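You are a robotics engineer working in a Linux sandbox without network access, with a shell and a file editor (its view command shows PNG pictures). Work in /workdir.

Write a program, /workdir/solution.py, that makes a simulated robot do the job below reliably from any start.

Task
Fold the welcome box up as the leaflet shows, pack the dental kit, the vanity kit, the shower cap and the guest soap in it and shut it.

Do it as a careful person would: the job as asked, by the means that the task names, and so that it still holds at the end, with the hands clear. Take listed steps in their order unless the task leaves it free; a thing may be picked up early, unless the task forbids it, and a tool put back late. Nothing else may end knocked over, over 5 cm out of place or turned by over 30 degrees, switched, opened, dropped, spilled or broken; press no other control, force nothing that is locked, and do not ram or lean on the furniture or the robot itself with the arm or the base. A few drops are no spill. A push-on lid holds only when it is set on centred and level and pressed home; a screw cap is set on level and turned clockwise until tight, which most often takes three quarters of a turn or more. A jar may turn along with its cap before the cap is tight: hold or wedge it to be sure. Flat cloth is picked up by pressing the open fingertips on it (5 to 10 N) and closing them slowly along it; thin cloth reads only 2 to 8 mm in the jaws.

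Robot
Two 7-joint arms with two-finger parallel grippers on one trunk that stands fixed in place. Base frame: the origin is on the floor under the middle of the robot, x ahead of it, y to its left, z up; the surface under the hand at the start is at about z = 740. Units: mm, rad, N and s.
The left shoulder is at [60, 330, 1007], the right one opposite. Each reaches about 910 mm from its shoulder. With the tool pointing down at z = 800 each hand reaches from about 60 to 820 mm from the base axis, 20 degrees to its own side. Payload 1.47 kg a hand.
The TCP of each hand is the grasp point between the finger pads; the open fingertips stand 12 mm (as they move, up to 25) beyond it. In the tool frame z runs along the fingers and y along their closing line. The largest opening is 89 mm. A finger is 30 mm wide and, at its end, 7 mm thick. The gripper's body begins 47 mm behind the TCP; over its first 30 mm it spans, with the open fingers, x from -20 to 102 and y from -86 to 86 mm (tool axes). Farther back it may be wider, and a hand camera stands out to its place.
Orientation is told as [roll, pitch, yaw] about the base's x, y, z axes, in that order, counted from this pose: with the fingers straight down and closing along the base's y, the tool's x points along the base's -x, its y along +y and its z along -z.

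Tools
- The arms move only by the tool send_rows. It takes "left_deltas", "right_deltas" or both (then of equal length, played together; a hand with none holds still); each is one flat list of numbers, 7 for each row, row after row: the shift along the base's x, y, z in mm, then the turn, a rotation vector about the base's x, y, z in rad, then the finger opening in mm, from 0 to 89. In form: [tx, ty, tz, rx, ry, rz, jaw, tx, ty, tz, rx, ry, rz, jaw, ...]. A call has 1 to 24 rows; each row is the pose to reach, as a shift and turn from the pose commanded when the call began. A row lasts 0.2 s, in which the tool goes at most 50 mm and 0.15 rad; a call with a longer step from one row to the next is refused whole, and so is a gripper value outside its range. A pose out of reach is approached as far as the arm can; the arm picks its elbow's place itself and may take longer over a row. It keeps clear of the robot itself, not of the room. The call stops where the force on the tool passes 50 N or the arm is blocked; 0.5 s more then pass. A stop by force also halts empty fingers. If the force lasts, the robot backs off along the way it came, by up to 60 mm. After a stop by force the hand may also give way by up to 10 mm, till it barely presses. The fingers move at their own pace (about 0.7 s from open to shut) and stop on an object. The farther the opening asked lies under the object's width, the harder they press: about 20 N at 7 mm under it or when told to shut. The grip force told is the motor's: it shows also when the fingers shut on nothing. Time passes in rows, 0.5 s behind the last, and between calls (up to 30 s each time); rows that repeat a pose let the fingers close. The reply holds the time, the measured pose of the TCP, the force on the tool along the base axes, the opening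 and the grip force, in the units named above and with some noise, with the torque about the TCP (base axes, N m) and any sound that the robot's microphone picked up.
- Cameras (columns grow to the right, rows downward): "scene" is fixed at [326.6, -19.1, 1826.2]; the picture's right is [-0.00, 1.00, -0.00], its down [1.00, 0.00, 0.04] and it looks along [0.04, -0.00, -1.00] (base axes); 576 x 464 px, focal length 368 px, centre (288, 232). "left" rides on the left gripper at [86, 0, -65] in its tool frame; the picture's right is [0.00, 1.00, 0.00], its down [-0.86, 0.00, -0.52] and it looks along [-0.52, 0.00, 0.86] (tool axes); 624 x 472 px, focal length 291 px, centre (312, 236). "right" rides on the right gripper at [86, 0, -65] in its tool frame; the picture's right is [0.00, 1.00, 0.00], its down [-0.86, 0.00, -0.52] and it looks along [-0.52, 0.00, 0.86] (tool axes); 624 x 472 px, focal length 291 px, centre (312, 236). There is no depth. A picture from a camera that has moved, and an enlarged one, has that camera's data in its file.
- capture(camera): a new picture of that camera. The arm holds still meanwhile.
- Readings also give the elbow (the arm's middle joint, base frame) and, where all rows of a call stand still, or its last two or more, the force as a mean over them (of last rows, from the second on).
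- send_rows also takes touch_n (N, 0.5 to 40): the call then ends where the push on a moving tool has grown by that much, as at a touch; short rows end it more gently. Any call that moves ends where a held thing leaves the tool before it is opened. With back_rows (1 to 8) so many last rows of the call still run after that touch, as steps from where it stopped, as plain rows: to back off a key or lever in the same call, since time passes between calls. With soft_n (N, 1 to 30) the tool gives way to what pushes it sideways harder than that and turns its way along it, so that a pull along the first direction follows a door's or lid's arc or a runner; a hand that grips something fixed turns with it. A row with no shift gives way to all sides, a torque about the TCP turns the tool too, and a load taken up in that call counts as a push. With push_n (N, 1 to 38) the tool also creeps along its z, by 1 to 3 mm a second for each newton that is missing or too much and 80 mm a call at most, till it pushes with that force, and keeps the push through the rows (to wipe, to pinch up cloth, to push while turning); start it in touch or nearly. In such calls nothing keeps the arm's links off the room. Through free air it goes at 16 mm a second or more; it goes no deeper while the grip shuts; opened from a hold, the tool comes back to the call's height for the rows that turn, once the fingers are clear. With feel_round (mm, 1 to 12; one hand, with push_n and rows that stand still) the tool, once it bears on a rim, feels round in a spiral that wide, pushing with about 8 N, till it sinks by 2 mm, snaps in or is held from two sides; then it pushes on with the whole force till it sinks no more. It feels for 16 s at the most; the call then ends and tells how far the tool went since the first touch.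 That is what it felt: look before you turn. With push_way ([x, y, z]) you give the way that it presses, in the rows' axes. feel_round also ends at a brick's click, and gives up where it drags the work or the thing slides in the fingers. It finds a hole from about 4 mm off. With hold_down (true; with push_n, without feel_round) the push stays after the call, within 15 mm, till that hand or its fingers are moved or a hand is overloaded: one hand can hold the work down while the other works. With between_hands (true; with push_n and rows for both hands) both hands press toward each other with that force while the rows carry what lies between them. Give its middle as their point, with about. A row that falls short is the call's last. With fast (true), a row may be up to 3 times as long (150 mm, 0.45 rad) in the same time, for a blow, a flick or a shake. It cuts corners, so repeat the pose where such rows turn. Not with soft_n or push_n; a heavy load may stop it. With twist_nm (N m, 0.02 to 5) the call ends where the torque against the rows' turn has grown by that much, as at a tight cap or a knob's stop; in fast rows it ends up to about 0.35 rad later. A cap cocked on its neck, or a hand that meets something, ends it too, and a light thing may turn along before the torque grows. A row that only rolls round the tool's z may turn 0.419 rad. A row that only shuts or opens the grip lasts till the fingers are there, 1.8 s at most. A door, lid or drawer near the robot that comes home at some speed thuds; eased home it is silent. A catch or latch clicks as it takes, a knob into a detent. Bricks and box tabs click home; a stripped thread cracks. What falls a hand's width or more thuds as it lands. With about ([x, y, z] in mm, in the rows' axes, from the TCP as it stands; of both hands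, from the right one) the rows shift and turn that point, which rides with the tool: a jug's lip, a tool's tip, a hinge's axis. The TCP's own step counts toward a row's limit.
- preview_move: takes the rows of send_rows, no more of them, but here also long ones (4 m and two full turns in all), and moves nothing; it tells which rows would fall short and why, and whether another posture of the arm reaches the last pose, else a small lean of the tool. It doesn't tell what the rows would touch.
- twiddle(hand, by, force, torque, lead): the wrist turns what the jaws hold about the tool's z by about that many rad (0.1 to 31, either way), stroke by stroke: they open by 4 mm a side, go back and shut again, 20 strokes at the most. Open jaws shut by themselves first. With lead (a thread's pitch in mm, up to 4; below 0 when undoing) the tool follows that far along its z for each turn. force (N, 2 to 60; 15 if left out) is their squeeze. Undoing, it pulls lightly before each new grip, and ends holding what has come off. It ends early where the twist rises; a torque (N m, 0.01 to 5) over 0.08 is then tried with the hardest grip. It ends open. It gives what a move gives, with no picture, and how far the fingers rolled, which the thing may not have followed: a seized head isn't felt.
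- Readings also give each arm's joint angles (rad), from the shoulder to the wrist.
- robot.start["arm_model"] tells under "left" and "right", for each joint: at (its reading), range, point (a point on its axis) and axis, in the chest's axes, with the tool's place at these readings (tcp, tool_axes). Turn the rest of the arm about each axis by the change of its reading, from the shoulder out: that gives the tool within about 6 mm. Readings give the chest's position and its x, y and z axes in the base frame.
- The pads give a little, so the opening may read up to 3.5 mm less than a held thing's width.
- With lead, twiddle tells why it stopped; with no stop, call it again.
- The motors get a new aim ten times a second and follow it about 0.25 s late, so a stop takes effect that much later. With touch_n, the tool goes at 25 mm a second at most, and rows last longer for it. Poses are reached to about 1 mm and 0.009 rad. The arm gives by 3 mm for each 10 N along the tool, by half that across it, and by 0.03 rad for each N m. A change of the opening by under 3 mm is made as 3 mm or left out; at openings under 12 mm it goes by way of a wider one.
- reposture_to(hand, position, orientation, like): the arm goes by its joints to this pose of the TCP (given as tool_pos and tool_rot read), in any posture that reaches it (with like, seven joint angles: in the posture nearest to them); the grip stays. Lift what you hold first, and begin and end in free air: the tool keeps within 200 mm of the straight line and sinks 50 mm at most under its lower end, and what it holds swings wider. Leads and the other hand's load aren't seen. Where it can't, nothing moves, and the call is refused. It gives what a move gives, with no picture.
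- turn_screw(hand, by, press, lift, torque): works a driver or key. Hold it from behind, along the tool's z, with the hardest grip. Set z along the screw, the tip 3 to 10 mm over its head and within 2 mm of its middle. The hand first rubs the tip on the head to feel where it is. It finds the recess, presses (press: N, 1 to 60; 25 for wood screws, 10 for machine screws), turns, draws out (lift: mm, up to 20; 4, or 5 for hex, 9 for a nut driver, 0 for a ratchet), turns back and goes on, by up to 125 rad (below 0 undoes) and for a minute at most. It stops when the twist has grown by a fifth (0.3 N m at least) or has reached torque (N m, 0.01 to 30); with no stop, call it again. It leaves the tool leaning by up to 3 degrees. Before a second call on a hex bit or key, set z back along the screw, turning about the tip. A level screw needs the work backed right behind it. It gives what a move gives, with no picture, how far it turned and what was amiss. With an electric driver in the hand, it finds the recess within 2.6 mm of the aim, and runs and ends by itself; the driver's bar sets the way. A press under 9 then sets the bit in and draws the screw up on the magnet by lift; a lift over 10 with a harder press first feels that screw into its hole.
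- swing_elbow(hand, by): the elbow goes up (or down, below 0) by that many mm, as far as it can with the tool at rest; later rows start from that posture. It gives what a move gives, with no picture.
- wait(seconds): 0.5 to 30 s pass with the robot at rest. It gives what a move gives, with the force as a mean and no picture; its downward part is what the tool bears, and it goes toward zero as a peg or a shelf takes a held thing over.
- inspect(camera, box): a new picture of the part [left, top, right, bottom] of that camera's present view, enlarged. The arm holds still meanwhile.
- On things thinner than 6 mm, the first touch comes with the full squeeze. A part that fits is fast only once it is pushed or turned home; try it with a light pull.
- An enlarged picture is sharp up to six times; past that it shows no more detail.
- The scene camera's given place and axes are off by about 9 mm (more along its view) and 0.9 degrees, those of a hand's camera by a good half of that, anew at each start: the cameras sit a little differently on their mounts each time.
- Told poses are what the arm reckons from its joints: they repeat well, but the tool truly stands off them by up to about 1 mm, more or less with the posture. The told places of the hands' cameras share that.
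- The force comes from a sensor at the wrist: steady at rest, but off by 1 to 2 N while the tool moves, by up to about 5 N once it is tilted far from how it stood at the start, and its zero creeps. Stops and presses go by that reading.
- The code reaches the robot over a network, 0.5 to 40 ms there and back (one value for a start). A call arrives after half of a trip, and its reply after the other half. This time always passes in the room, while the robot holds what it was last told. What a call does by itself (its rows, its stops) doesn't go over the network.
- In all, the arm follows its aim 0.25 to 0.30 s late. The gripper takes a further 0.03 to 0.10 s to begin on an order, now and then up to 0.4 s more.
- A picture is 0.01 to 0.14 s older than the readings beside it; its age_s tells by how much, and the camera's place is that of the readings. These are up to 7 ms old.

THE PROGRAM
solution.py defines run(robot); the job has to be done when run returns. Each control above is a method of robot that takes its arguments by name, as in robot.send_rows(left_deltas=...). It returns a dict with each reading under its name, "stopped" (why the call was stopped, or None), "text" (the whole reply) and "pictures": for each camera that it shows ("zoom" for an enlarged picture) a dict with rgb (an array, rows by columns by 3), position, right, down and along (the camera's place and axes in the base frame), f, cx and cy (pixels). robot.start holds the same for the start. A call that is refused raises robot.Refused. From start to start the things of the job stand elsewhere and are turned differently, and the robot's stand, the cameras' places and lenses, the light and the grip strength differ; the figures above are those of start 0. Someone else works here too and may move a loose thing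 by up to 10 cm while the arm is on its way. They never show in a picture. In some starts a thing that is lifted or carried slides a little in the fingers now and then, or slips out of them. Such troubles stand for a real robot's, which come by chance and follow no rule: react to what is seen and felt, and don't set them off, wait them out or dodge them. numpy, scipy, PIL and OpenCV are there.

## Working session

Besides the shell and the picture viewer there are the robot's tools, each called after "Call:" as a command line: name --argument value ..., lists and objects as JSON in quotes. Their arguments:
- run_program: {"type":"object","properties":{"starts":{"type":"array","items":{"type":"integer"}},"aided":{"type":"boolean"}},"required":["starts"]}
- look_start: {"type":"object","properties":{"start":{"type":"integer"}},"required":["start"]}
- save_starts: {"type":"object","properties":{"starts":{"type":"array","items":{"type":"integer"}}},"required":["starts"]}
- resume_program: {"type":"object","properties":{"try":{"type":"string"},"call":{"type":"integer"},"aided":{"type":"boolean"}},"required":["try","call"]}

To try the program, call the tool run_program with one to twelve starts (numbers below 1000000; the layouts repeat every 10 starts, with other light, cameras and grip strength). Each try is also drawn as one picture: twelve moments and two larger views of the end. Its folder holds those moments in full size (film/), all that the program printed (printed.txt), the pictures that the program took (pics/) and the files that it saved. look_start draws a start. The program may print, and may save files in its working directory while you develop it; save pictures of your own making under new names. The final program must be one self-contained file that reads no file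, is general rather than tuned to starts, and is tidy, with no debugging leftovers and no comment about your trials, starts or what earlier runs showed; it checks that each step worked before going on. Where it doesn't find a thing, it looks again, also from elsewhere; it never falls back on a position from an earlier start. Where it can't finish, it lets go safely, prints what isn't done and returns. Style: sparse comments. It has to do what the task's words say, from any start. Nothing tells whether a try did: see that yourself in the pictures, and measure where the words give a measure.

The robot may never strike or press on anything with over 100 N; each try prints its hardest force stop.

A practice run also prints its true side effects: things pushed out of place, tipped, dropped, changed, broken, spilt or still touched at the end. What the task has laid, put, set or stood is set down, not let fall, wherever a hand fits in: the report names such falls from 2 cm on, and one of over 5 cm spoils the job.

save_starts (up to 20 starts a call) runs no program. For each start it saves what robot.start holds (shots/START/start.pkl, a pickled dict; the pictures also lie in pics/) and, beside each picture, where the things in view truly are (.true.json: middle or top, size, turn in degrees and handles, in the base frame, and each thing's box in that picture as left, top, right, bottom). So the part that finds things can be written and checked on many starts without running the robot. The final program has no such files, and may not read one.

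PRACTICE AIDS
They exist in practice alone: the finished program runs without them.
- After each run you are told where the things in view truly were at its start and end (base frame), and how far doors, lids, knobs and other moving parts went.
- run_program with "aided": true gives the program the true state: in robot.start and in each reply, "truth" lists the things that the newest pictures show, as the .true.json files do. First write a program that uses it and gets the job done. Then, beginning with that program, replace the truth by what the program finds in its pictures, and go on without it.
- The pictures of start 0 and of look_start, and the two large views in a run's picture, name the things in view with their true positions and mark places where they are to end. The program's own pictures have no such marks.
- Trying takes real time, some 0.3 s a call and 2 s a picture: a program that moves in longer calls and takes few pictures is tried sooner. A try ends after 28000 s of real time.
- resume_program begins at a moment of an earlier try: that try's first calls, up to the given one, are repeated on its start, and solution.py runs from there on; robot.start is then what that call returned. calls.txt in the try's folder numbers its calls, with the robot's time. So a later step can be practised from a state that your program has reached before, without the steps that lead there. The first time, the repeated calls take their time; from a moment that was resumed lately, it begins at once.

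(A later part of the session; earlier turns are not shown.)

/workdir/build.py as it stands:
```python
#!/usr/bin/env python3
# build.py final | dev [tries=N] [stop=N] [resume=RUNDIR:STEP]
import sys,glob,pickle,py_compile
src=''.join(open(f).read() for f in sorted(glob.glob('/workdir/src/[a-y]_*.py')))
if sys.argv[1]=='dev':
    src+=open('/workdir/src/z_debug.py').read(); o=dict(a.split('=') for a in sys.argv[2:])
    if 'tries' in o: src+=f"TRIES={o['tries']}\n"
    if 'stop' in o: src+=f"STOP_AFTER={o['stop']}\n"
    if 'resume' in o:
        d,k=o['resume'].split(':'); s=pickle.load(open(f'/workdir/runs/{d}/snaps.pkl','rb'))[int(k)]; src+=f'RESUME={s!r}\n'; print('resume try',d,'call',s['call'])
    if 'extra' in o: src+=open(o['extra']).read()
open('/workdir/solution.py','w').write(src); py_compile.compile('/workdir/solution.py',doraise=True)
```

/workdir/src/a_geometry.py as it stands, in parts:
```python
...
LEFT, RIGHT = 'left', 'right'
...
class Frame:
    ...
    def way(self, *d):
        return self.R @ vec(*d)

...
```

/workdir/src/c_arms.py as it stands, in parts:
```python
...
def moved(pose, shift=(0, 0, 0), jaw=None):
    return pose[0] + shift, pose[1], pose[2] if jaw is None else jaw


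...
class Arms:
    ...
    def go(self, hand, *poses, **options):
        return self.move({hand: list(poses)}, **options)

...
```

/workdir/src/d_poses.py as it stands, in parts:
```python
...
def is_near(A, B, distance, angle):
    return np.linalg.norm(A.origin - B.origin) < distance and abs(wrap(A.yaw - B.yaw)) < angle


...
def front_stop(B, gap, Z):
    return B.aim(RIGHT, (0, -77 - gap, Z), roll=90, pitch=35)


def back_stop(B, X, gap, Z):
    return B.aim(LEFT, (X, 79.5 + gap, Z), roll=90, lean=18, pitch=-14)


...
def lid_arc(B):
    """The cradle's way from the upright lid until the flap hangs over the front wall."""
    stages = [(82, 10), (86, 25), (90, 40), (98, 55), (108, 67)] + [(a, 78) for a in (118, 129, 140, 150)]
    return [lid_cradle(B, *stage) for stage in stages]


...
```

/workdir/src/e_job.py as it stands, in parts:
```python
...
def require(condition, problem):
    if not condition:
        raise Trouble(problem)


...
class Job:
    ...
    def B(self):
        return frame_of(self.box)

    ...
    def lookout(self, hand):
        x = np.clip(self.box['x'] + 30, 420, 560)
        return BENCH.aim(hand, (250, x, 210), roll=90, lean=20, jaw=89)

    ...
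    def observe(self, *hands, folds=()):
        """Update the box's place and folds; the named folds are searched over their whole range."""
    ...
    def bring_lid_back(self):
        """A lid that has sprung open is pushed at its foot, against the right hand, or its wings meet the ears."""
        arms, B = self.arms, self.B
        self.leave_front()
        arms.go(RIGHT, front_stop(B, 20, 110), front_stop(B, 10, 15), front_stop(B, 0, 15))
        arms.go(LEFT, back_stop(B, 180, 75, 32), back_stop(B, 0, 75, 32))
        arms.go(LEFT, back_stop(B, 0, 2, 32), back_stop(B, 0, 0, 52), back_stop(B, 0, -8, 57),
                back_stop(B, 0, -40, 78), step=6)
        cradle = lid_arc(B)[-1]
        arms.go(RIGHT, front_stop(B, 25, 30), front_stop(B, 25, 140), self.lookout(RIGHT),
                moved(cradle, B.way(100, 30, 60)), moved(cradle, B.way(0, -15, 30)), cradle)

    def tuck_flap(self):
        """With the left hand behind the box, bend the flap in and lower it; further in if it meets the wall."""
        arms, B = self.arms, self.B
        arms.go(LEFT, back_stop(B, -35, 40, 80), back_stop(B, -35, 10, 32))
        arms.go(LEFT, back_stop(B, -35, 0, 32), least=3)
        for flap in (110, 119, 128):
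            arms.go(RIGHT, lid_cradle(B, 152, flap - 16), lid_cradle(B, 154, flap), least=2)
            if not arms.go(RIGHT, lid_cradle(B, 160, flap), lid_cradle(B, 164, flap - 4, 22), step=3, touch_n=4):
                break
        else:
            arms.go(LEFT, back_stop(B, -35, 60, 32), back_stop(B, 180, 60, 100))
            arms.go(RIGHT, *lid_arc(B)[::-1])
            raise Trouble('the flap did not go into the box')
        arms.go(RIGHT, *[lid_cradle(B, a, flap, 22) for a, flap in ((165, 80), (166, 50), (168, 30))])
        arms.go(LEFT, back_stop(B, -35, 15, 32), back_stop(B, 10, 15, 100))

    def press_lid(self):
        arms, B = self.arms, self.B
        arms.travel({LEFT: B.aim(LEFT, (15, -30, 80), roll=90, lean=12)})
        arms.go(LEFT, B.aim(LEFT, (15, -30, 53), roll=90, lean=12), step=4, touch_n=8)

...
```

```bash
cd /workdir && cat src/c_arms.py src/d_poses.py; cat lg.sh fl.sh; cat src/z_debug.py
```

```text
# ---------------------------------------------------------------- arms

def split_turn(hand, Q):
    """Tilt of the tool from the vertical (a rotation vector) and its roll."""
    axis = np.cross(-UP, Q[:, 2])
    tilt = unit(axis) * np.degrees(np.arctan2(np.linalg.norm(axis), -Q[2, 2]))
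    x = rot(-tilt) @ Q[:, 0]
    return tilt, wrap(np.degrees(np.arctan2(-SIGN[hand] * x[1], x[0])) + 40) - 40


def join_turn(hand, tilt, roll):
    return rot(tilt) @ axes(-UP, vec(cos(roll), -SIGN[hand] * sin(roll), 0))


def upright(hand, position, roll, jaw=89):
    return vec(*position), join_turn(hand, np.zeros(3), roll), jaw


def moved(pose, shift=(0, 0, 0), jaw=None):
    return pose[0] + shift, pose[1], pose[2] if jaw is None else jaw


def rows_between(hand, start, goal, step=45, least=1):
    (tilt0, roll0), (tilt1, roll1) = split_turn(hand, start[1]), split_turn(hand, goal[1])
    turn = np.hypot(np.linalg.norm(tilt1 - tilt0), roll1 - roll0)
    n = int(np.ceil(max(least, np.linalg.norm(goal[0] - start[0]) / step, turn / 7.8)))
    while True:
        rows = [(start[0] + (goal[0] - start[0]) * t,
                 join_turn(hand, tilt0 + (tilt1 - tilt0) * t, roll0 + (roll1 - roll0) * t), goal[2])
                for t in np.arange(1, n + 1) / n]
        if all(np.linalg.norm(rotvec(b[1] @ a[1].T)) < 0.148 for a, b in zip([start] + rows, rows)):
            return rows
        n += 1


def corners(xs, ys, zs):
    return np.array([(x, y, z) for x in xs for y in ys for z in zs], float)


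def arm_solids(tool, jaw, elbow):
    """Convex pieces that enclose an arm, for masking it out of pictures."""
    tip = tip_length(jaw)
    solids = [np.vstack([corners((-17, 17), s * vec(jaw / 2 - 2, jaw / 2 + 14), [tip + 2]),
                         corners((-17, 17), s * vec(jaw / 2 - 2, jaw / 2 + 34), [tip - 62])]) for s in (-1, 1)]
    solids.append(corners((-22, 22), (-jaw / 2 - 40, jaw / 2 + 40), (tip - 58, -75)))
    solids += [corners((-42, 42), (-55, 55), (-75, -170)), corners((20, 105), (-22, 22), (-45, -130)),
               corners((-60, 60), (-60, 60), (-170, -310))]
    ball = corners(*[(-70, 70)] * 3)
    return [tool.world(s) for s in solids] + [np.vstack([ball + tool.point(0, 0, -280), ball + elbow])]


class Arms:
    """Both arms. A pose is (TCP, tool axes, opening)."""

    def __init__(self, robot):
        self.robot, self.reply = robot, dict(robot.start)
        self.goal = {hand: (*self.pose(hand), min(self.width(hand), 89)) for hand in SIGN}
        self.clicks = 0

    def call(self, control, **arguments):
        try:
            reply = getattr(self.robot, control)(**arguments)
        except self.robot.Refused as refusal:
            raise Trouble(f'the robot refused a call ({refusal})')
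        self.reply.update(reply)
        self.clicks += str(reply.get('heard')).count('click')
        return reply

    def pose(self, hand):
        turn = Rotation.from_euler('xyz', self.reply[f'{hand}_tool_rot']).as_matrix()
        return vec(*self.reply[f'{hand}_tool_pos']), turn @ np.diag([-1, 1, -1])

    def width(self, hand):
        return max(float(self.reply[f'{hand}_gripper_width']), 0)

    def solids(self, hand):
        return arm_solids(Frame(*self.pose(hand)), self.width(hand), vec(*self.reply[f'{hand}_elbow']))

    def sync(self, hand):
        self.goal[hand] = (*self.pose(hand), self.goal[hand][2])

    def wait(self, seconds):
        self.call('wait', seconds=seconds)

    def send(self, rows, **options):
        """One call of up to 24 rows a hand; returns why it ended early, if it did."""
        deltas = {}
        for hand, poses in rows.items():
            P, Q, _ = self.goal[hand]
            deltas[f'{hand}_deltas'] = [float(x) for p, q, jaw in poses
                                        for x in (*(p - P), *rotvec(q @ Q.T), np.clip(jaw, 0, 89))]
        reply = self.call('send_rows', **deltas, **options)
        end = reply['stopped'] or next((key for key in reply if 'reach' in key), '')
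        for hand, poses in rows.items():
            self.goal[hand] = poses[-1]
            if end or 'push_n' in options:
                self.sync(hand)
        return end

    def move(self, routes, step=45, least=1, carrying=False, **options):
        """Take each hand through its poses; True if a touch ended the move."""
        paths = {}
        for hand, poses in routes.items():
            starts = [self.goal[hand]] + poses
            paths[hand] = [row for a, b in zip(starts, poses) for row in rows_between(hand, a, b, step, least)]
        while paths:
            n = min(24, max(map(len, paths.values())))
            end = self.send({hand: (path + path[-1:] * n)[:n] for hand, path in paths.items()}, **options)
            if 'left the tool' in end:
                if carrying:
                    raise Trouble('the grip was lost')
                for hand, path in paths.items():
                    here = self.goal[hand]
                    k = np.argmin([np.linalg.norm(row[0] - here[0]) for row in path[:n]])
                    paths[hand] = rows_between(hand, here, path[k], step) + path[k + 1:]
            elif 'touch_n' in options and 'as much as was asked' in end:
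                return True
            elif end:
                raise Trouble(f'a move ended early ({end})')
            else:
                paths = {hand: path[n:] for hand, path in paths.items() if len(path) > n}
        return False

    def go(self, hand, *poses, **options):
        return self.move({hand: list(poses)}, **options)

    def travel(self, goals, height=860, **options):
        """Up, across and down."""
        routes = {}
        for hand, goal in goals.items():
            here, level = self.goal[hand], max(height, goal[0][2])
            rise, drop = level - here[0][2], level - goal[0][2]
            routes[hand] = ([moved(here, rise * UP)] * bool(rise > 1) + [moved(goal, drop * UP)]
                            + [goal] * bool(drop > 1))
        self.move(routes, **options)

    def grip(self, hand, opening):
        self.go(hand, moved(self.goal[hand], jaw=opening), least=2)
        return self.width(hand)

    def bear_down(self, hand, force, keep=True):
        end = self.send({hand: [self.goal[hand]] * (3 if keep else 5)},
                        push_n=force, push_way=[0, 0, -1], hold_down=keep)
        if end:
            raise Trouble(f'pressing down ended early ({end})')

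    def swing_to(self, hand, pose):
        """Go by the joints, into the posture with the elbow over the shoulder."""
        turn = Rotation.from_matrix(pose[1] @ np.diag([-1, 1, -1])).as_euler('xyz')
        self.call('reposture_to', hand=hand, position=pose[0].tolist(), orientation=turn.tolist(),
                  like=[0, 0.2, 0, 2, 0, 1.3, 1.6])
        self.sync(hand)

    def unwind(self, hand):
        joints = self.reply[f'{hand}_joint angles']
        if max(abs(joints[0]), abs(joints[2])) > 0.6 or abs(joints[4]) > 1.5:
            self.swing_to(hand, self.pose(hand))

    def lift(self, hand, height=70):
        self.go(hand, moved(self.goal[hand], height * UP))
        self.sync(hand)


class Eyes:
    def __init__(self, arms):
        self.arms = arms
        self.mounts = {(camera, i): 0.0 for camera in ('scene', LEFT, RIGHT) for i in range(8)}
        self.overview = None

    def view(self, camera, picture):
        view = View(picture, camera, self.mounts)
        for hand in SIGN:
            view.hide(self.arms.solids(hand)[:3 if hand == camera else None])
        return view

    def capture(self, camera):
        view = self.view(camera, self.arms.call('capture', camera=camera)['pictures'][camera])
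        if camera == 'scene':
            self.overview = view
        return view

    def close_up(self, box):
        """The part of the scene camera's view around the box, enlarged."""
        uv = self.overview.project(np.vstack(box_faces(box, self.overview.told.origin)))
        size = vec(*self.overview.shape[::-1])
        half = size * min(((np.ptp(uv, axis=0) / 2 + 22) / size).max(), 0.5)
        middle = np.clip((uv.min(0) + uv.max(0)) / 2, half, size - half)
        part = [int(x) for x in (*(middle - half), *(middle + half))]
        return self.view('scene', self.arms.call('inspect', camera='scene', box=part)['pictures']['zoom'])


# ---------------------------------------------------------------- hand poses

BASE_FRONT = 185
FINGERTIP = np.array([(x, s * y, z) for x in (-15, 15) for s in (-1, 1) for y, z in ((7, 0), (12, -9))], float)


def floor_hold(B, hand, roll=90, jaw=89, lean=8):
    return B.aim(hand, (48, 0, 2), roll=roll, lean=lean, jaw=jaw)


def side_station(hand, edge):
    """Where a side wall overhangs the table's edge while the blank clears the robot's base."""
    outline = np.vstack([panel[3] for panel in PANELS.values()])
    for turn in range(14, 90, 2):
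        B = Frame.on_table(edge - 14 + 136 * sin(turn) + 47 * cos(turn), 60 * SIGN[hand], -90 - SIGN[hand] * turn)
        if B.world(outline)[:, 0].min() > BASE_FRONT:
            break
    return B


def front_station(edge):
    return Frame.on_table(np.clip(497, edge + 110, edge + 150), 0, -90)


def lid_station(edge):
    """Where both arms reach all round the box."""
    return Frame.on_table(np.clip(460, edge + 84, edge + 165), 0, -90)


def is_near(A, B, distance, angle):
    return np.linalg.norm(A.origin - B.origin) < distance and abs(wrap(A.yaw - B.yaw)) < angle


def next_stage(B, goal, edge):
    """The next place on the way to goal: long turns are made in the middle of the table."""
    turn = wrap(goal.yaw - B.yaw)
    if abs(turn) < 85:
        return goal
    hub = vec(edge + 200, 0, TABLE)
    far = np.linalg.norm(B.point(0, 59, 0) - hub) > 50
    return Frame(hub, rot((0, 0, B.yaw + np.sign(turn) * (5 if far else 60)))).shifted(0, -59, 0)


def slide_path(start, goal):
    """The blank only turns while it slides, so a turn on the spot is made in small circles."""
    turn = wrap(goal.yaw - start.yaw)
    a, b = start.point(0, 59, 0), goal.point(0, 59, 0)
    distance = np.linalg.norm(goal.origin - start.origin)
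    laps = np.ceil(abs(turn) / 18) if abs(turn) > 1.5 + 0.1 * distance else 0
    n = int(max(8 * laps, distance / 18 + 1, abs(turn) / 3 + 1))
    return [Frame(a + (b - a) * t + 18 * vec(1 - cos(360 * laps * t), sin(360 * laps * t), 0),
                  rot((0, 0, start.yaw + turn * t))).shifted(0, -59, 0) for t in np.arange(1, n + 1) / n]


def side_pitch(B):
    """Keeps the wrist away from the arm's own base where the blank is turned far."""
    return min(14 - abs(wrap(B.yaw + 90)), 0)


def side_tip(B, hand, X, Y, Z, finger=-7):
    return B.aim(hand, (X, Y, Z), lean=30, pitch=side_pitch(B), offset=(0, finger))


def side_push(B, hand, angle, Y=0):
    if angle < 60:
        return side_tip(B, hand, 89.5 + 51 * cos(angle), Y, 51 * sin(angle) - 11.3)
    X, Z = 96 + 40 * cos(angle) + sin(angle), 1 + 40 * sin(angle) - cos(angle)
    return side_tip(B, hand, X, Y, Z, -7 if angle < 120 else 7)


def ear_push(B, hand, end, angle, radius=44, gap=0, Z=10):
    along, out = vec(-sin(angle), end * cos(angle), 0), vec(cos(angle), end * sin(angle), 0)
    p = vec(96, end * 67.5, Z) + radius * along + out * (1 + gap + 15 * abs(out[0]) + 8 * abs(out[1]))
    return B.aim(hand, p, roll=90, lean=12 * max(out[0], 0), pitch=-12 * out[1])


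def front_tip(B, Y, Z, pitch=30, jaw=0, back=7):
    """The right hand with its rear finger at (Y, Z)."""
    return B.aim(RIGHT, (26, Y, Z), roll=90, pitch=pitch, jaw=jaw, offset=(0, -jaw / 2 - back))


def front_roll(B, angle, radius, pitch, jaw=None):
    """The rear finger on the inner wall, which hangs angle below the level from the wall's top."""
    skin = 1 + 2.2 * max(sin(angle), 0)
    Y = -67.3 + radius * cos(angle) + skin * sin(angle)
    Z = 53.5 - radius * sin(angle) + skin * cos(angle)
    return front_tip(B, Y, Z, pitch, jaw or (Y + 72) / cos(pitch), back=7 * (angle < -pitch))


def wall_grip(B, up=0, jaw=0):
    return B.aim(LEFT, (30, -67.5, 15 + up), roll=90, jaw=jaw)


def corner_grip(B, up=0, jaw=0):
    """A hold on the front wall that leans out of the lid's way."""
    return B.aim(LEFT, (52 + up * sin(32), -67.5 - 0.3 * jaw, 30 + up * cos(32)), roll=90, lean=32, jaw=jaw)


def front_stop(B, gap, Z):
    return B.aim(RIGHT, (0, -77 - gap, Z), roll=90, pitch=35)


def back_stop(B, X, gap, Z):
    return B.aim(LEFT, (X, 79.5 + gap, Z), roll=90, lean=18, pitch=-14)


def lid_grip(L, hand, X, jaw=0, inward=0):
    return L.aim(hand, (X, 80, inward), lean=90, jaw=jaw)


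def wing_push(L, hand, angle, radius=34, gap=0):
    X = 92.5 + radius * cos(angle) + (1 + gap) * sin(angle)
    Z = radius * sin(angle) - (1 + gap) * cos(angle) - np.interp(angle, [0, 25, 80, 100], [12, 7, 7, 0])
    return lid_grip(L, hand, X, 50, Z - 25)


def wing_hold(L, hand, jaw, X=44):
    """One finger on the lid's outer face and one over the folded wing."""
    return lid_grip(L, hand, X, jaw, jaw / 2 - 2)


def flap_push(L, angle, radius=32, gap=0):
    Y = 132 + radius * cos(angle) + (1 + gap) * sin(angle)
    Z = radius * sin(angle) - (1 + gap) * cos(angle) - np.interp(angle, [0, 29, 80, 100], [12, 7, 7, -7])
    return L.aim(LEFT, (20, Y, Z), roll=90, pitch=-90)


def under_lid(B, opening):
    L, Q = B.lid(opening), B.aim(RIGHT, (0, 0, 0), lean=90)[1]
    out = L.way(0, 0, -1)
    return L.point(52, 112, -1) + out * np.max(-FINGERTIP @ Q.T @ out) - tip_length(0) * Q[:, 2], Q, 0


def lid_cradle(B, opening, flap, radius=26):
    """One finger on the lid's outer face and one on the flap's."""
    span = vec(28 + radius * cos(flap) + sin(flap), 1 + radius * sin(flap) - cos(flap))
    jaw = np.linalg.norm(span)
    F = B.lid(opening).shifted(0, 104, -1).tilted(-np.degrees(np.arctan2(*span)))
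    return F.aim(RIGHT, (52, 15, jaw / 2), lean=90, jaw=jaw)


def lid_arc(B):
    """The cradle's way from the upright lid until the flap hangs over the front wall."""
    stages = [(82, 10), (86, 25), (90, 40), (98, 55), (108, 67)] + [(a, 78) for a in (118, 129, 140, 150)]
    return [lid_cradle(B, *stage) for stage in stages]


def item_grip(hand, name, item, near_roll=25):
    """The grip across the item's width, or its thickness if it is on edge, the way round nearer to near_roll."""
    F = item_frame(name, item)
    across = 2 if abs(F.R[2, 1]) > 0.7 else 1
    yaw = np.degrees(np.arctan2(F.R[1, across], F.R[0, across])) - 90
    roll, width = near_roll + wrap(-SIGN[hand] * yaw - near_roll, 180), ITEMS[name][across]
    return upright(hand, F.origin + UP * (8 - ITEMS[name][2] / 2 + tip_length(width)), roll, width - 5)


def off_the_wall(B, name, item):
    """The shift along an item that keeps the fingers clear of the box's side wall."""
    F = item_frame(name, item)
    X, Y, Z = B.local(F.origin)
    gap = abs(X) - 96
    if abs(gap) > 19 or abs(Y) > 100 or Z > 58:
        return np.zeros(3)
    shift = B.way(np.sign(X) * (np.copysign(19, gap) - gap), 0, 0)
    along = F.R[:, 0] * np.sign(F.R[:, 0] @ shift)
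    return shift + UP * along[2] * min(shift @ shift / max(along @ shift, 1e-6), ITEMS[name][0] / 2 - 12)
#!/bin/bash
# lg.sh RUN [from-line-regex] : compact log
d=$(ls -d /workdir/runs/$(printf %03d $1)_* | head -1); [ -n "$3" ] && d=/workdir/runs/$(printf %03d $1)_start$3
sed -n "/${2:-=====}/,\$p" $d/log.txt | grep -v ' capt \| insp ' | sed 's/ send / /; s/, /,/g; s/STOP stopped in row/STOP row/; s/: the force on the tool changed by as much.*/ touch/' | cut -c1-200
#!/bin/bash
./lg.sh "$@" | sed -E '/OBS/! s/ (bac|lid|fla|[LR][A-Z]+|top|inn|fro)=[0-9-]+//g; s/ rot=0.00[0-9]//; s/ g=[0-9.]+//; s/shut\///' | cut -c1-170

# ======== DEV ONLY ========
import pickle, traceback
RESUME = None
TRIES = 1
FINE = 0
STOP_AFTER = None
SHORT = {'front':'front wall','top':'wall top','inner':'inner wall','back':'back wall','flap':'lid flap','left wing':'left lid wing','right wing':'right lid wing'}
PIV={'left side':(-96,0),'right side':(96,0),'front wall':(0,-69.5),'back wall':(0,69.5),'welcome box':(0,0)}
LOG=open('log.txt','w'); JL=open('joints.txt','w'); NC=[0]; TR={}; LAST={}
def log(*a): print(*a,file=LOG); LOG.flush()
def ab(k): return ''.join(w[0] for w in k.split()).upper() if ' ' in k else k[:3]
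def true_angles(t): return {k:t[SHORT.get(k,k)]['now'] for k in FLAT if SHORT.get(k,k) in t}
def true_pose(t):
    ks=[k for k in PIV if k in t]
    if len(ks)<2: return None
    A=np.array([PIV[k] for k in ks],float);W=np.array([t[k].get('pivot',t[k]['centre'])[:2] for k in ks]); a=A-A.mean(0); w=W-W.mean(0)
    yaw=np.degrees(np.arctan2((a[:,0]*w[:,1]-a[:,1]*w[:,0]).sum(),(a*w).sum()))
    return (*(W.mean(0)-rot((0,0,yaw))[:2,:2]@A.mean(0)),yaw)
_call=Arms.call
def call(self,control,**kw):
    r=_call(self,control,**kw); NC[0]+=1
    t={x['name'].replace('welcome box ',''):x for x in r.get('truth',[])}; TR.update(t)
    who=[f.name for f in traceback.extract_stack() if f.name not in('call','send','move','go','travel','run','attempt','<module>','<lambda>','wrapper','dev_run','_run_code','_run_module_as_main')][-2:]
    o=f"{NC[0]} {self.reply['clock']:.1f} {control[:4]} {'/'.join(who)}"
    for h in SIGN:
        if h+'_deltas' in kw: o+=f" |{h[0]} {np.round(r[h+'_tool_pos']).astype(int).tolist()} F={np.round(r[h+'_contact_force'],1).tolist()} w={r[h+'_gripper_width']}"+(f" g={r[h+'_gripper_force']}" if r[h+'_gripper_force']>2 else '')
    if control in('send_rows','wait'):
        A={k:round(v) for k,v in true_angles(t).items()}; o+=' '+' '.join(f'{ab(k)}={v}' for k,v in A.items() if abs(v-LAST.get(k,0))>=2)
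        LAST.update({k:v for k,v in A.items() if abs(v-LAST.get(k,0))>=2})
        p=true_pose(t)
        if FINE and p: o+=f' BOX={np.round(p,1).tolist()} '+'/'.join(str(true_angles(t).get(k)) for k in('back','lid','flap'))
        if FINE and 'right_deltas' in kw: o+=' j7=%.2f'%r['right_joint angles'][6]; R0=self.goal[RIGHT][1]; o+=' rot=%.3f'%np.linalg.norm(rotvec(self.pose(RIGHT)[1]@(Rotation.from_rotvec(kw['right_deltas'][-4:-1]).as_matrix()@R0).T))
    for k in r:
        if 'reach' in k or 'heard' in k: o+=f' NOTE {k[:5]} {r[k]}'
    if r.get('stopped'): o+=' STOP '+r['stopped'][:110]
    log(o)
    if control in('send_rows','reposture_to'): print(NC[0],who[-1],*[h[0]+str(np.round(r[h+'_joint angles'],1).tolist()) for h in SIGN if h+'_deltas' in kw or kw.get('hand')==h],file=JL); JL.flush()
    return r
Arms.call=call
_obs=Job.observe; OBS=[]
def observe(self,*hands,folds=()):
    before=dict(self.box); TR.clear(); n0=NC[0]
    try: box=_obs(self,*hands,folds=folds)
    finally: OBS.append(dict(n0=n0,n1=NC[0],before=before,after=dict(self.box),folds=folds,truth=dict(TR),hands=hands,solids={h:self.arms.solids(h) for h in SIGN},mounts=dict(self.eyes.mounts))); pickle.dump(OBS,open('obs.pkl','wb'))
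    p=true_pose(TR); A=true_angles(TR)
    log('   OBS',np.round([box['x'],box['y'],box['yaw']],1).tolist(),'err',p and np.round([box['x']-p[0],box['y']-p[1],wrap(box['yaw']-p[2])],1).tolist(),' '.join(f"{ab(k)}={box[k]:.0f}/{A.get(k,np.nan):.0f}" for k in FLAT if k in folds or abs(box[k]-A.get(k,box[k]))>6))
    return box
Job.observe=observe
_find=find_item
def find_item(view,name,region,z=0.0,least=0.55):
    f=_find(view,name,region,z,least); t=TR.get(name)
    if z==12: return f
    log('   ITEM',name,view.camera,f and (np.round([f['x'],f['y'],f['yaw'],f['score'],f['share']],2).tolist(), t and np.round([f['x']-t['centre'][0],f['y']-t['centre'][1],wrap(f['yaw']-t['yaw'],180),t['tilt']],1).tolist()))
    return f
_tum=find_tumbled; TUM=[]
def find_tumbled(views,name,region):
    import time; t0=time.process_time(); f=_tum(views,name,region); t=TR.get(name)
    TUM.append(dict(n=NC[0],name=name,region=region,truth=t,hidden=[v.hidden for v in views],mounts=dict(views[0].mounts),cam=views[0].camera,pics=[dict(rgb=v.rgb.astype(np.uint8),position=v.told.origin,right=v.told.R[:,0],down=v.told.R[:,1],along=v.told.R[:,2],f=v.f,cx=v.centre[0],cy=v.centre[1]) for v in views])); pickle.dump(TUM,open('tum.pkl','wb'))
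    log('   TUMB',name,f and (np.round([f['yaw'],f['pitch'],f['roll'],f['share']],2).tolist(),'tilt',round(item_tilt(name,f)),'err',t and (item_frame(name,f).origin-t['centre']).round().tolist()),'true',t and (t['yaw'],t['tilt']),f'{time.process_time()-t0:.1f}s')
    return f
_off=Job.offset_in_hand
def offset_in_hand(self,hand,name):
    o=_off(self,hand,name); t=TR.get(name); P=self.arms.pose(hand)[0]
    log('   INHAND',name,o.round(1).tolist(),t and ((vec(*t['centre'])-P+UP*(8+tip_length(ITEMS[name][1])-ITEMS[name][2]/2)).round(1).tolist(),t['tilt']))
    return o
Job.offset_in_hand=offset_in_hand
def run(robot):
    job=Job(robot); steps=job.steps(); first=0; SN={}
    if RESUME:
        first=RESUME['step']; NC[0]=RESUME['call']; job.box,job.items,job.edge,job.edge_slope,job.holder=RESUME['job']; job.eyes.mounts.update(RESUME['mounts'])
        job.arms.goal={h:(np.array(p),np.array(q),j) for h,(p,q,j) in RESUME['goal'].items()}; job.eyes.capture('scene')
    for i,(label,step,folds) in list(enumerate(steps))[first:]:
        pl=lambda d:d and {k:float(v) for k,v in d.items()}
        SN[i]=dict(step=i,call=NC[0],job=(pl(job.box),{k:pl(v) for k,v in job.items.items()},job.edge and float(job.edge),float(job.edge_slope),job.holder),mounts=pl(job.eyes.mounts),goal={h:(p.tolist(),q.tolist(),float(j)) for h,(p,q,j) in job.arms.goal.items()})
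        pickle.dump(SN,open('snaps.pkl','wb')); log('=====',i,label,'call',NC[0])
        if not job.attempt(label,step,folds,TRIES): print('Not done:',label); break
        if STOP_AFTER==i: break
    job.eyes.capture('scene'); job.eyes.capture(RIGHT); job.eyes.capture(LEFT)
    print('end',{ab(k):round(v) for k,v in true_angles(TR).items()})
    log('END',{ab(k):round(v) for k,v in true_angles(TR).items()},{n:(job.B.local(vec(*TR[n]['centre'])).round().tolist(),TR[n]['tilt']) for n in ITEMS if n in TR})
```

```bash
cd /workdir && echo FINE=1 > tmp/x3.py; ./build.py dev resume=061_start52:11 extra=tmp/x3.py; cat tmp/x4.py; ls runs | tail -20
```

```text
resume try 061_start52 call 304
FINE=1
def run(robot):
    job=Job(robot); NC[0]=RESUME['call']; job.box,job.items,job.edge,job.edge_slope,job.holder=RESUME['job']; job.eyes.mounts.update(RESUME['mounts'])
    job.eyes.capture('scene'); job.observe(LEFT,RIGHT,folds=LID)
    if not job.attempt(*job.steps()[11],1): print('Not done')
    job.arms.wait(30); job.eyes.capture('scene'); print('end',{ab(k):round(v) for k,v in true_angles(TR).items()})
055_start39
056_start100
056_start104
056_start45
056_start47
056_start48
057_start39
058_start39
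059_start39
060_start39
061_start48
061_start50
061_start52
061_start55
062_start55
063_start52
064_start52
065_start52
066_start52
067_start52
```

Call:
resume_program --try "061_start52" --call 304 --aided true

```text
start 52: the program ran to its end; ended at 567 s after 38 calls; force stops 0; side effects: none; picture: runs/068_start52/film.png
truly, at the start (base frame, mm): welcome box middle [588.0, 59.0, 741.0], turned -149.0 degrees; dental kit middle [590.0, -317.0, 749.0], turned -55.0 degrees; welcome box inside top [588.0, 58.0, 742.0], turned -149.0 degrees; vanity kit middle [416.0, -156.0, 749.0], turned -4.0 degrees; shower cap middle [693.0, 366.0, 749.0], turned 111.0 degrees; guest soap middle [580.0, 298.0, 749.0], turned -32.0 degrees; welcome box inner wall middle [509.0, 189.0, 741.0], turned to -0.0 degrees (shut 90.0, open 0.0); welcome box wall top middle [523.0, 165.0, 741.0], turned to -0.0 degrees (shut 90.0, open 0.0); welcome box right front ear middle [434.0, 79.0, 741.0], turned to -0.0 degrees (shut 90.0, open 0.0); welcome box front wall middle [538.0, 141.0, 741.0], turned to -0.0 degrees (shut 90.0, open 0.0); welcome box right back ear middle [533.0, -85.0, 741.0], turned to 0.0 degrees (shut 90.0, open 0.0); welcome box right lid wing middle [591.0, -163.0, 741.0], turned to 0.0 degrees (shut 90.0, open 0.0); welcome box right side middle [484.0, -4.0, 741.0], turned to 0.0 degrees (shut 90.0, open 0.0); welcome box left front ear middle [642.0, 205.0, 741.0], turned to -0.0 degrees (shut 90.0, open 0.0); welcome box back wall middle [638.0, -23.0, 741.0], turned to -0.0 degrees (shut 90.0, open 0.0); welcome box lid middle [685.0, -101.0, 741.0], turned to 0.0 degrees (shut 90.0, open 0.0)
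truly, at the end (base frame, mm): welcome box middle [453.0, -1.0, 741.0], turned -90.0 degrees; welcome box right side middle [454.0, -97.0, 767.0], turned to 89.6 degrees (shut 90.0, open 0.0); welcome box right lid wing middle [457.0, -92.0, 770.0], turned to 93.4 degrees (shut 90.0, open 0.0); welcome box left side middle [453.0, 95.0, 767.0], turned to 89.6 degrees (shut 90.0, open 0.0); welcome box left lid wing middle [456.0, 90.0, 770.0], turned to 94.3 degrees (shut 90.0, open 0.0); welcome box lid middle [459.0, -1.0, 790.0], turned to 94.8 degrees (shut 90.0, open 0.0); welcome box back wall middle [524.0, -1.0, 767.0], turned to 87.8 degrees (shut 90.0, open 0.0); welcome box wall top middle [386.0, -2.0, 793.0], turned to 90.2 degrees (shut 90.0, open 0.0); welcome box inner wall middle [389.0, -2.0, 767.0], turned to 89.0 degrees (shut 90.0, open 0.0); welcome box lid flap middle [392.0, -2.0, 765.0], turned to 85.0 degrees (shut 90.0, open 0.0); welcome box front wall middle [384.0, -2.0, 767.0], turned to 89.5 degrees (shut 90.0, open 0.0)
truly, parts that move: welcome box inner wall turns from 90 (shut) to 0 (open) degrees: -0 at the start, -0 to 89.8 on the way, 89 at the end; welcome box wall top turns from 90 (shut) to 0 (open) degrees: -0 at the start, -0 to 90.7 on the way, 90.2 at the end; welcome box right front ear turns from 90 (shut) to 0 (open) degrees: -0 at the start, -0 to -0 on the way, -0 at the end; welcome box front wall turns from 90 (shut) to 0 (open) degrees: -0 at the start, -0 to 89.8 on the way, 89.5 at the end; welcome box right back ear turns from 90 (shut) to 0 (open) degrees: 0 at the start, 0 to 90 on the way, 89.5 at the end; welcome box right lid wing turns from 90 (shut) to 0 (open) degrees: 0 at the start, 0 to 93.7 on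 the way, 93.4 at the end; welcome box right side turns from 90 (shut) to 0 (open) degrees: 0 at the start, 0 to 89.6 on the way, 89.6 at the end; welcome box left front ear turns from 90 (shut) to 0 (open) degrees: -0 at the start, -0 to -0 on the way, -0 at the end
end {'fro': 90, 'top': 90, 'inn': 89, 'bac': 88, 'lid': 95, 'fla': 85, 'RS': 90, 'RW': 93, 'RBE': 90, 'LS': 90, 'LW': 94, 'LBE': 90}
```

```bash
cd /workdir && ./fl.sh 68
```

```text
===== 11 shut the box call 305
   OBS [458.0,18.8,-88.2] err [0.9,0.8,-0.6] 
309 502.0 grip_front/approach |l [378,108,832] F=[-0.1,0.2,0.1] w=32.3 BOX=[457.0,18.0,-87.6] 37.0/0.1/None
   OBS [458.3,18.9,-88.3] err [1.3,0.9,-0.7] 
312 503.7 grip_front |l [388,82,789] F=[0.0,0.2,-0.1] w=32.3  BOX=[457.0,18.0,-87.6] 37.0/0.1/None
313 505.1 grip_front/grip |l [388,82,789] F=[0.0,0.4,0.0] w=6.8  BOX=[457.8,18.0,-88.3] 36.3/-0.1/None
314 506.2 grip_front |l [393,65,790] F=[0.1,0.4,0.1] w=6.8  BOX=[460.0,-2.0,-90.0] 36.3/-0.1/None
315 512.4 bring_lid_over |r [576,-76,898] F=[-1.5,1.2,3.4] w=0.0 BOX=[459.7,-2.0,-90.1] 76.4/4.2/54.2 j7=-0.99
316 515.0 bring_lid_over |r [491,-75,917] F=[-1.4,1.8,4.0] w=46.0 BOX=[459.7,-2.0,-90.1] 90.5/17.6/69.7 j7=-1.96
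317 516.2 leave_front/grip |l [392,65,790] F=[-0.1,0.1,0.0] w=17.6  BOX=[459.7,-2.0,-90.1] 90.5/17.3/70.2
318 519.1 bring_lid_over/leave_front |l [605,188,861] F=[0.1,0.5,-0.1] w=0.0 BOX=[458.2,-2.0,-90.1] 90.5/16.1/73.4
319 520.7 bring_lid_over |r [469,-76,907] F=[-1.8,1.4,5.1] w=42.5 BOX=[457.2,-2.0,-90.1] 90.5/27.0/85.9 j7=-2.28
320 522.3 bring_lid_over |r [447,-76,893] F=[-2.0,1.8,4.7] w=42.0 BOX=[457.3,-2.0,-90.1] 90.5/38.3/85.6 j7=-2.53
321 523.9 bring_lid_over |r [430,-76,875] F=[-1.8,1.1,4.7] w=42.0 BOX=[457.7,-2.0,-89.9] 90.4/49.8/84.8 j7=-2.78
322 525.3 bring_lid_over |r [416,-76,856] F=[-2.2,1.5,4.2] w=42.0 BOX=[459.8,-1.3,-89.4] 89.9/61.5/78.4 j7=-3.03
323 527.3 tuck_flap |l [556,-28,794] F=[0.1,0.3,0.1] w=0.0 BOX=[460.7,-1.0,-89.2] 89.5/62.3/75.1
324 528.5 tuck_flap |l [546,-27,794] F=[1.8,0.2,-0.3] w=0.0 BOX=[458.7,-1.0,-89.2] 90.5/60.5/80.6
325 531.7 tuck_flap |r [415,-77,844] F=[-4.3,0.6,4.7] w=32.8 BOX=[457.4,-1.3,-88.6] 88.9/67.7/112.0 j7=-2.75
326 534.2 tuck_flap |r [409,-77,827] F=[-3.4,1.7,4.4] w=31.9 BOX=[457.3,-2.0,-88.4] 89.4/75.4/108.4 j7=-2.72
327 537.1 tuck_flap |r [404,-75,829] F=[-1.5,1.6,3.7] w=49.3 BOX=[453.3,-1.3,-89.6] 87.0/81.5/94.0 j7=-2.38
328 538.4 tuck_flap |l [561,17,862] F=[0.5,0.2,0.0] w=0.0  BOX=[453.3,-1.3,-89.6] 87.0/81.6/93.9
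329 539.8 press_lid |l [430,20,843] F=[-0.1,0.1,0.0] w=0.0  BOX=[453.4,-1.2,-89.7] 87.0/81.7/93.9
330 541.8 press_lid |l [430,20,816] F=[-0.4,0.2,2.1] w=0.0 BOX=[453.4,-1.2,-89.7] 87.8/94.8/85.0
331 544.1 shut |r [403,-175,853] F=[-2.0,1.5,3.3] w=49.3  BOX=[453.4,-1.2,-89.7] 87.8/94.8/85.0 j7=-2.29
332 552.7 wait wait  BOX=[453.4,-1.2,-89.7] 87.8/94.8/85.0
333 554.1 shut |l [431,20,834] F=[0.1,0.1,-0.1] w=0.0  BOX=[453.4,-1.2,-89.7] 87.8/94.8/85.0
334 559.5 stand_back |r [476,-241,960] F=[-0.6,0.6,0.3] w=88.9 |l [490,254,961] F=[0.0,0.0,0.0] w=88.9  BOX=[453.4,-1.1,-89.8] 87.8/94.8/None j7=0.84
335 561.0 stand_back |r [490,-254,960] F=[-0.7,0.8,0.3] w=88.9  BOX=[453.4,-1.1,-89.8] 87.8/94.8/None j7=1.48
336 564.7 repo unwind/swing_to
   OBS [453.3,-0.3,-89.8] err [-0.1,0.7,-0.1] bac=86/88 lid=94/95 fla=86/nan
END {'fro': 90,'top': 90,'inn': 89,'bac': 88,'lid': 95,'fla': 85,'RS': 90,'RW': 93,'RBE': 90,'LS': 90,'LW': 94,'LBE': 90} {'dental kit': ([-3.0,37.0,11.0],0),'vanity kit'
```

View /workdir/runs/068_start52/film.png

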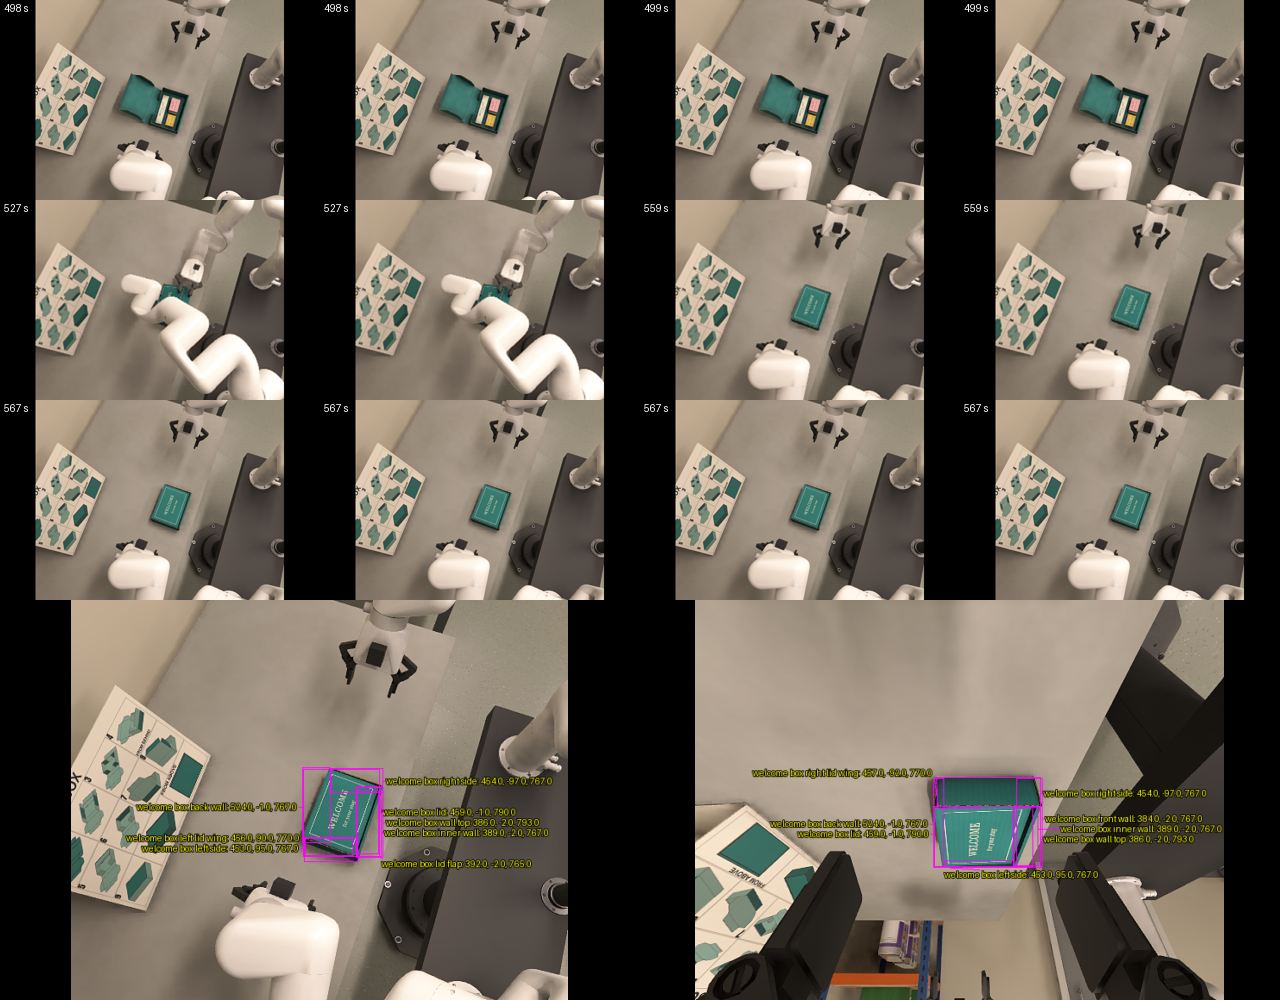

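```bash
cd /workdir && ./fl.sh 67 'leave_front' | head -14; sed -n 1,201p src/a_geometry.py | sed -n 40,135p
```

```text
318 564.1 leave_front/grip |l [393,65,790] F=[0.1,0.0,0.2] w=17.6  BOX=[459.6,-1.2,-90.3] 47.9/42.4/None
319 566.9 bring_lid_back/leave_front |l [605,188,862] F=[0.2,0.1,0.0] w=0.0  BOX=[458.1,-0.8,-89.9] 47.7/42.2/69.9
320 569.6 bring_lid_back |r [369,0,775] F=[-1.7,-1.5,0.0] w=0.0  BOX=[459.6,-0.8,-89.7] 47.7/42.2/None j7=2.72
321 572.2 bring_lid_back |l [620,8,794] F=[-0.1,0.0,-0.3] w=0.0  BOX=[460.0,-0.8,-89.5] 47.7/42.2/None
322 577.6 bring_lid_back |l [525,11,842] F=[14.7,0.0,7.1] w=0.0 BOX=[458.1,1.0,-89.2] 90.9/40.9/70.2
323 578.6 bring_lid_back |l [518,11,851] F=[16.9,-0.1,9.8] w=0.0 BOX=[456.5,1.3,-88.9] 91.1/37.0/70.2
324 584.0 bring_lid_back |r [468,-215,940] F=[-1.3,1.0,1.6] w=43.1 BOX=[394.3,-49.1,-57.6] 50.5/43.5/69.6 j7=-0.78
325 588.1 bring_lid_back |r [416,-76,857] F=[-2.0,1.6,3.4] w=43.1  BOX=[394.2,-49.0,-57.7] 50.5/43.5/69.6 j7=-3.03
326 590.2 tuck_flap |l [556,-27,794] F=[0.1,0.1,0.0] w=0.0  BOX=[394.2,-49.0,-57.7] 50.3/43.5/69.6
327 591.4 tuck_flap |l [546,-27,795] F=[0.1,-0.1,-0.1] w=0.0  BOX=[394.2,-49.0,-57.7] 50.3/43.5/69.6
328 594.7 tuck_flap |r [415,-77,846] F=[-1.8,1.6,3.6] w=33.2  BOX=[394.2,-49.0,-57.7] 50.3/43.5/69.6 j7=-2.66
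329 596.6 tuck_flap |r [410,-77,834] F=[-1.8,1.7,3.8] w=33.2  BOX=[393.9,-49.1,-58.2] 50.2/43.5/69.6 j7=-2.74 rot=0.047 STOP row 7 (right hand) touch
330 598.0 tuck_flap |r [416,-76,845] F=[-1.8,1.6,3.4] w=29.3  BOX=[393.9,-49.1,-58.2] 50.2/43.5/69.6 j7=-2.69 rot=0.014
331 599.8 tuck_flap |r [412,-76,836] F=[-1.8,1.5,4.2] w=29.3  BOX=[393.6,-49.1,-58.3] 50.2/43.5/69.6 j7=-2.72 rot=0.055 STOP row 6 (right hand) touch

def wrap(a, period=360):
    return (a + period / 2) % period - period / 2


def rot(v):
    """Rotation matrix of a rotation vector in degrees."""
    a = np.linalg.norm(v)
    x, y, z = unit(v)
    K = np.array([[0, -z, y], [z, 0, -x], [-y, x, 0]])
    return np.eye(3) + sin(a) * K + (1 - cos(a)) * K @ K


def rotvec(R):
    return Rotation.from_matrix(R).as_rotvec()


def axes(z, x):
    z = unit(z)
    x = unit(x - z * (x @ z))
    return np.stack([x, np.cross(z, x), z], 1)


def tip_length(jaw):
    """How far the fingertips stand beyond the TCP at an opening."""
    q = np.linspace(0.87, 0, 60)
    opening = 2 * (9 + 35.465 * np.cos(q) - 42.039 * np.sin(q))
    return float(np.interp(jaw, opening, 35.465 * np.sin(q) + 42.039 * np.cos(q) - 29.9))


class Frame:
    def __init__(self, origin, R):
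        self.origin, self.R = origin, R

    @staticmethod
    def on_table(x, y, yaw):
        return Frame(vec(x, y, TABLE), rot((0, 0, yaw)))

    @property
    def yaw(self):
        return np.degrees(np.arctan2(self.R[1, 0], self.R[0, 0]))

    def point(self, *p):
        return self.origin + self.R @ vec(*p)

    def way(self, *d):
        return self.R @ vec(*d)

    def world(self, points):
        return self.origin + points @ self.R.T

    def local(self, points):
        return (points - self.origin) @ self.R

    def shifted(self, *p):
        return Frame(self.point(*p), self.R)

    def hinged(self, pivot, turn):
        R = self.R @ rot(turn)
        return Frame(self.point(*pivot) - R @ vec(*pivot), R)

    def tilted(self, a):
        return Frame(self.origin, self.R @ rot((a, 0, 0)))

    def lid(self, opening):
        """Lid frame (Y along the lid, Z inward): the back wall takes the first 90 degrees."""
        wall = self.shifted(0, 69.5, 1).tilted(min(opening, 90))
        return wall.shifted(0, 51.5, 0).tilted(max(opening - 90, 0))

    def aim(self, hand, p, roll=0, lean=0, pitch=0, jaw=0, offset=(0, 0)):
        """Hand pose with the fingertips at p; X counts toward the hand's own side.

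        At roll 0 the jaws close along X, at 90 along Y. Lean tips the wrist outward,
        pitch toward the front. The offset, in tool x and y, is the point that is put at p.
        """
        M = self.R @ np.diag([SIGN[hand], 1, 1])
        L = M @ rot((0, lean, 0)) @ rot((pitch, 0, 0))
        x, y, z = L @ vec(sin(roll), cos(roll), 0), L @ vec(cos(roll), -sin(roll), 0), -L @ UP
        tcp = self.origin + M @ vec(*p) - offset[0] * x - offset[1] * y - tip_length(jaw) * z
        return tcp, axes(z, x), jaw


BENCH = Frame.on_table(0, 0, -90)


def mirrored(half):
    return half + [(-x, y) for x, y in half[::-1]]


def make_panels():
    """name: (parent, point on the crease, crease axis, outline on the flat blank)"""
    panels = {
        'floor': (None, None, None, mirrored([(96, -69.5), (96, 69.5)])),
        'front': ('floor', (0, -69.5, 1), (-1, 0, 0), mirrored([(96, -121.5), (96, -69.5)])),
        'top': ('front', (0, -121.5, 1), (-1, 0, 0), mirrored([(93.5, -126), (93.5, -121.5)])),
        'inner': ('top', (0, -126, 1), (-1, 0, 0), mirrored(
```

```bash
cd /workdir && python3 - <<'E'
import re
p='src/e_job.py'; s=open(p).read()
old=s[s.index("        arms.go(LEFT, back_stop(B, 0, 2, 32), back_stop(B, 0, 0, 52)"):s.index("    def tuck_flap")]
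new='''        jammed = arms.go(LEFT, *[back_stop(B, 0, gap, Z) for gap, Z in ((2, 32), (1, 60), (-6, 69), (-16, 75), (-42, 83))],
                         step=5, touch_n=10)
        require(not jammed, 'the lid did not come over')
        arms.go(RIGHT, front_stop(B, 25, 30), front_stop(B, 25, 140), self.lookout(RIGHT))
        self.box.update(back=87, lid=60)
        self.observe(RIGHT)
        require(is_near(self.B, B, 15, 5), 'the box slid away')
        cradle = lid_arc(self.B)[-1]
        arms.go(RIGHT, moved(cradle, B.way(100, 30, 60)), moved(cradle, B.way(0, -15, 30)), cradle)

'''
s=s.replace(old,new).replace("(15, -30, 53), roll=90","(15, -30, 56), roll=90")
open(p,'w').write(s)
E
./build.py dev resume=061_start52:11 extra=tmp/x4.py
```

```text
resume try 061_start52 call 304
```

Call:
resume_program --try "064_start52" --call 340 --aided true

```text
start 52: the program ran to its end; ended at 621 s after 27 calls; force stops 0; side effects: none; picture: runs/069_start52/film.png
truly, at the start (base frame, mm): welcome box middle [588.0, 59.0, 741.0], turned -149.0 degrees; dental kit middle [590.0, -317.0, 749.0], turned -55.0 degrees; welcome box inside top [588.0, 58.0, 742.0], turned -149.0 degrees; vanity kit middle [416.0, -156.0, 749.0], turned -4.0 degrees; shower cap middle [693.0, 366.0, 749.0], turned 111.0 degrees; guest soap middle [580.0, 298.0, 749.0], turned -32.0 degrees; welcome box inner wall middle [509.0, 189.0, 741.0], turned to -0.0 degrees (shut 90.0, open 0.0); welcome box wall top middle [523.0, 165.0, 741.0], turned to -0.0 degrees (shut 90.0, open 0.0); welcome box right front ear middle [434.0, 79.0, 741.0], turned to -0.0 degrees (shut 90.0, open 0.0); welcome box front wall middle [538.0, 141.0, 741.0], turned to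 -0.0 degrees (shut 90.0, open 0.0); welcome box right back ear middle [533.0, -85.0, 741.0], turned to 0.0 degrees (shut 90.0, open 0.0); welcome box right lid wing middle [591.0, -163.0, 741.0], turned to 0.0 degrees (shut 90.0, open 0.0); welcome box right side middle [484.0, -4.0, 741.0], turned to 0.0 degrees (shut 90.0, open 0.0); welcome box left front ear middle [642.0, 205.0, 741.0], turned to -0.0 degrees (shut 90.0, open 0.0); welcome box back wall middle [638.0, -23.0, 741.0], turned to -0.0 degrees (shut 90.0, open 0.0); welcome box lid middle [685.0, -101.0, 741.0], turned to 0.0 degrees (shut 90.0, open 0.0)
truly, at the end (base frame, mm): welcome box middle [432.0, -1.0, 741.0], turned -88.0 degrees; dental kit middle [470.0, 7.0, 751.0], turned -87.0 degrees; welcome box inside top [434.0, -1.0, 742.0], turned -88.0 degrees; vanity kit middle [420.0, -31.0, 751.0], turned -86.0 degrees; shower cap middle [417.0, -30.0, 769.0], turned 93.0 degrees; guest soap middle [413.0, 48.0, 751.0], turned 95.0 degrees; welcome box left lid wing middle [508.0, 92.0, 849.0], turned to 94.5 degrees (shut 90.0, open 0.0); welcome box right lid wing middle [515.0, -90.0, 849.0], turned to 93.6 degrees (shut 90.0, open 0.0); welcome box right side middle [436.0, -98.0, 767.0], turned to 89.2 degrees (shut 90.0, open 0.0); welcome box lid flap middle [507.0, 1.0, 919.0], turned to 69.6 degrees (shut 90.0, open 0.0); welcome box left side middle [429.0, 95.0, 767.0], turned to 89.2 degrees (shut 90.0, open 0.0); welcome box left back ear middle [497.0, 69.0, 767.0], turned to 90.2 degrees (shut 90.0, open 0.0); welcome box right back ear middle [502.0, -68.0, 767.0], turned to 89.4 degrees (shut 90.0, open 0.0); welcome box lid middle [532.0, 2.0, 847.0], turned to 43.5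 degrees (shut 90.0, open 0.0); welcome box back wall middle [519.0, 2.0, 761.0], turned to 49.8 degrees (shut 90.0, open 0.0); welcome box wall top middle [365.0, -4.0, 793.0], turned to 90.5 degrees (shut 90.0, open 0.0)
truly, parts that move: welcome box inner wall turns from 90 (shut) to 0 (open) degrees: -0 at the start, -0 to 89.8 on the way, 88.7 at the end; welcome box wall top turns from 90 (shut) to 0 (open) degrees: -0 at the start, -0 to 90.7 on the way, 90.5 at the end; welcome box right front ear turns from 90 (shut) to 0 (open) degrees: -0 at the start, -0 to -0 on the way, -0 at the end; welcome box front wall turns from 90 (shut) to 0 (open) degrees: -0 at the start, -0 to 90.5 on the way, 89.5 at the end; welcome box right back ear turns from 90 (shut) to 0 (open) degrees: 0 at the start, 0 to 92.1 on the way, 89.4 at the end; welcome box right lid wing turns from 90 (shut) to 0 (open) degrees: 0 at the start, 0 to 93.6 on the way, 93.6 at the end; welcome box right side turns from 90 (shut) to 0 (open) degrees: 0 at the start, 0 to 89.2 on the way, 89.2 at the end; welcome box left front ear turns from 90 (shut) to 0 (open) degrees: -0 at the start, -0 to -0 on the way, -0 at the end
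Trying to shut the box: the lid did not come over.
Not done
end {'fro': 90, 'top': 90, 'inn': 89, 'bac': 50, 'lid': 44, 'fla': 70, 'RS': 89, 'RW': 94, 'RBE': 89, 'LS': 89, 'LW': 94, 'LBE': 90}
```

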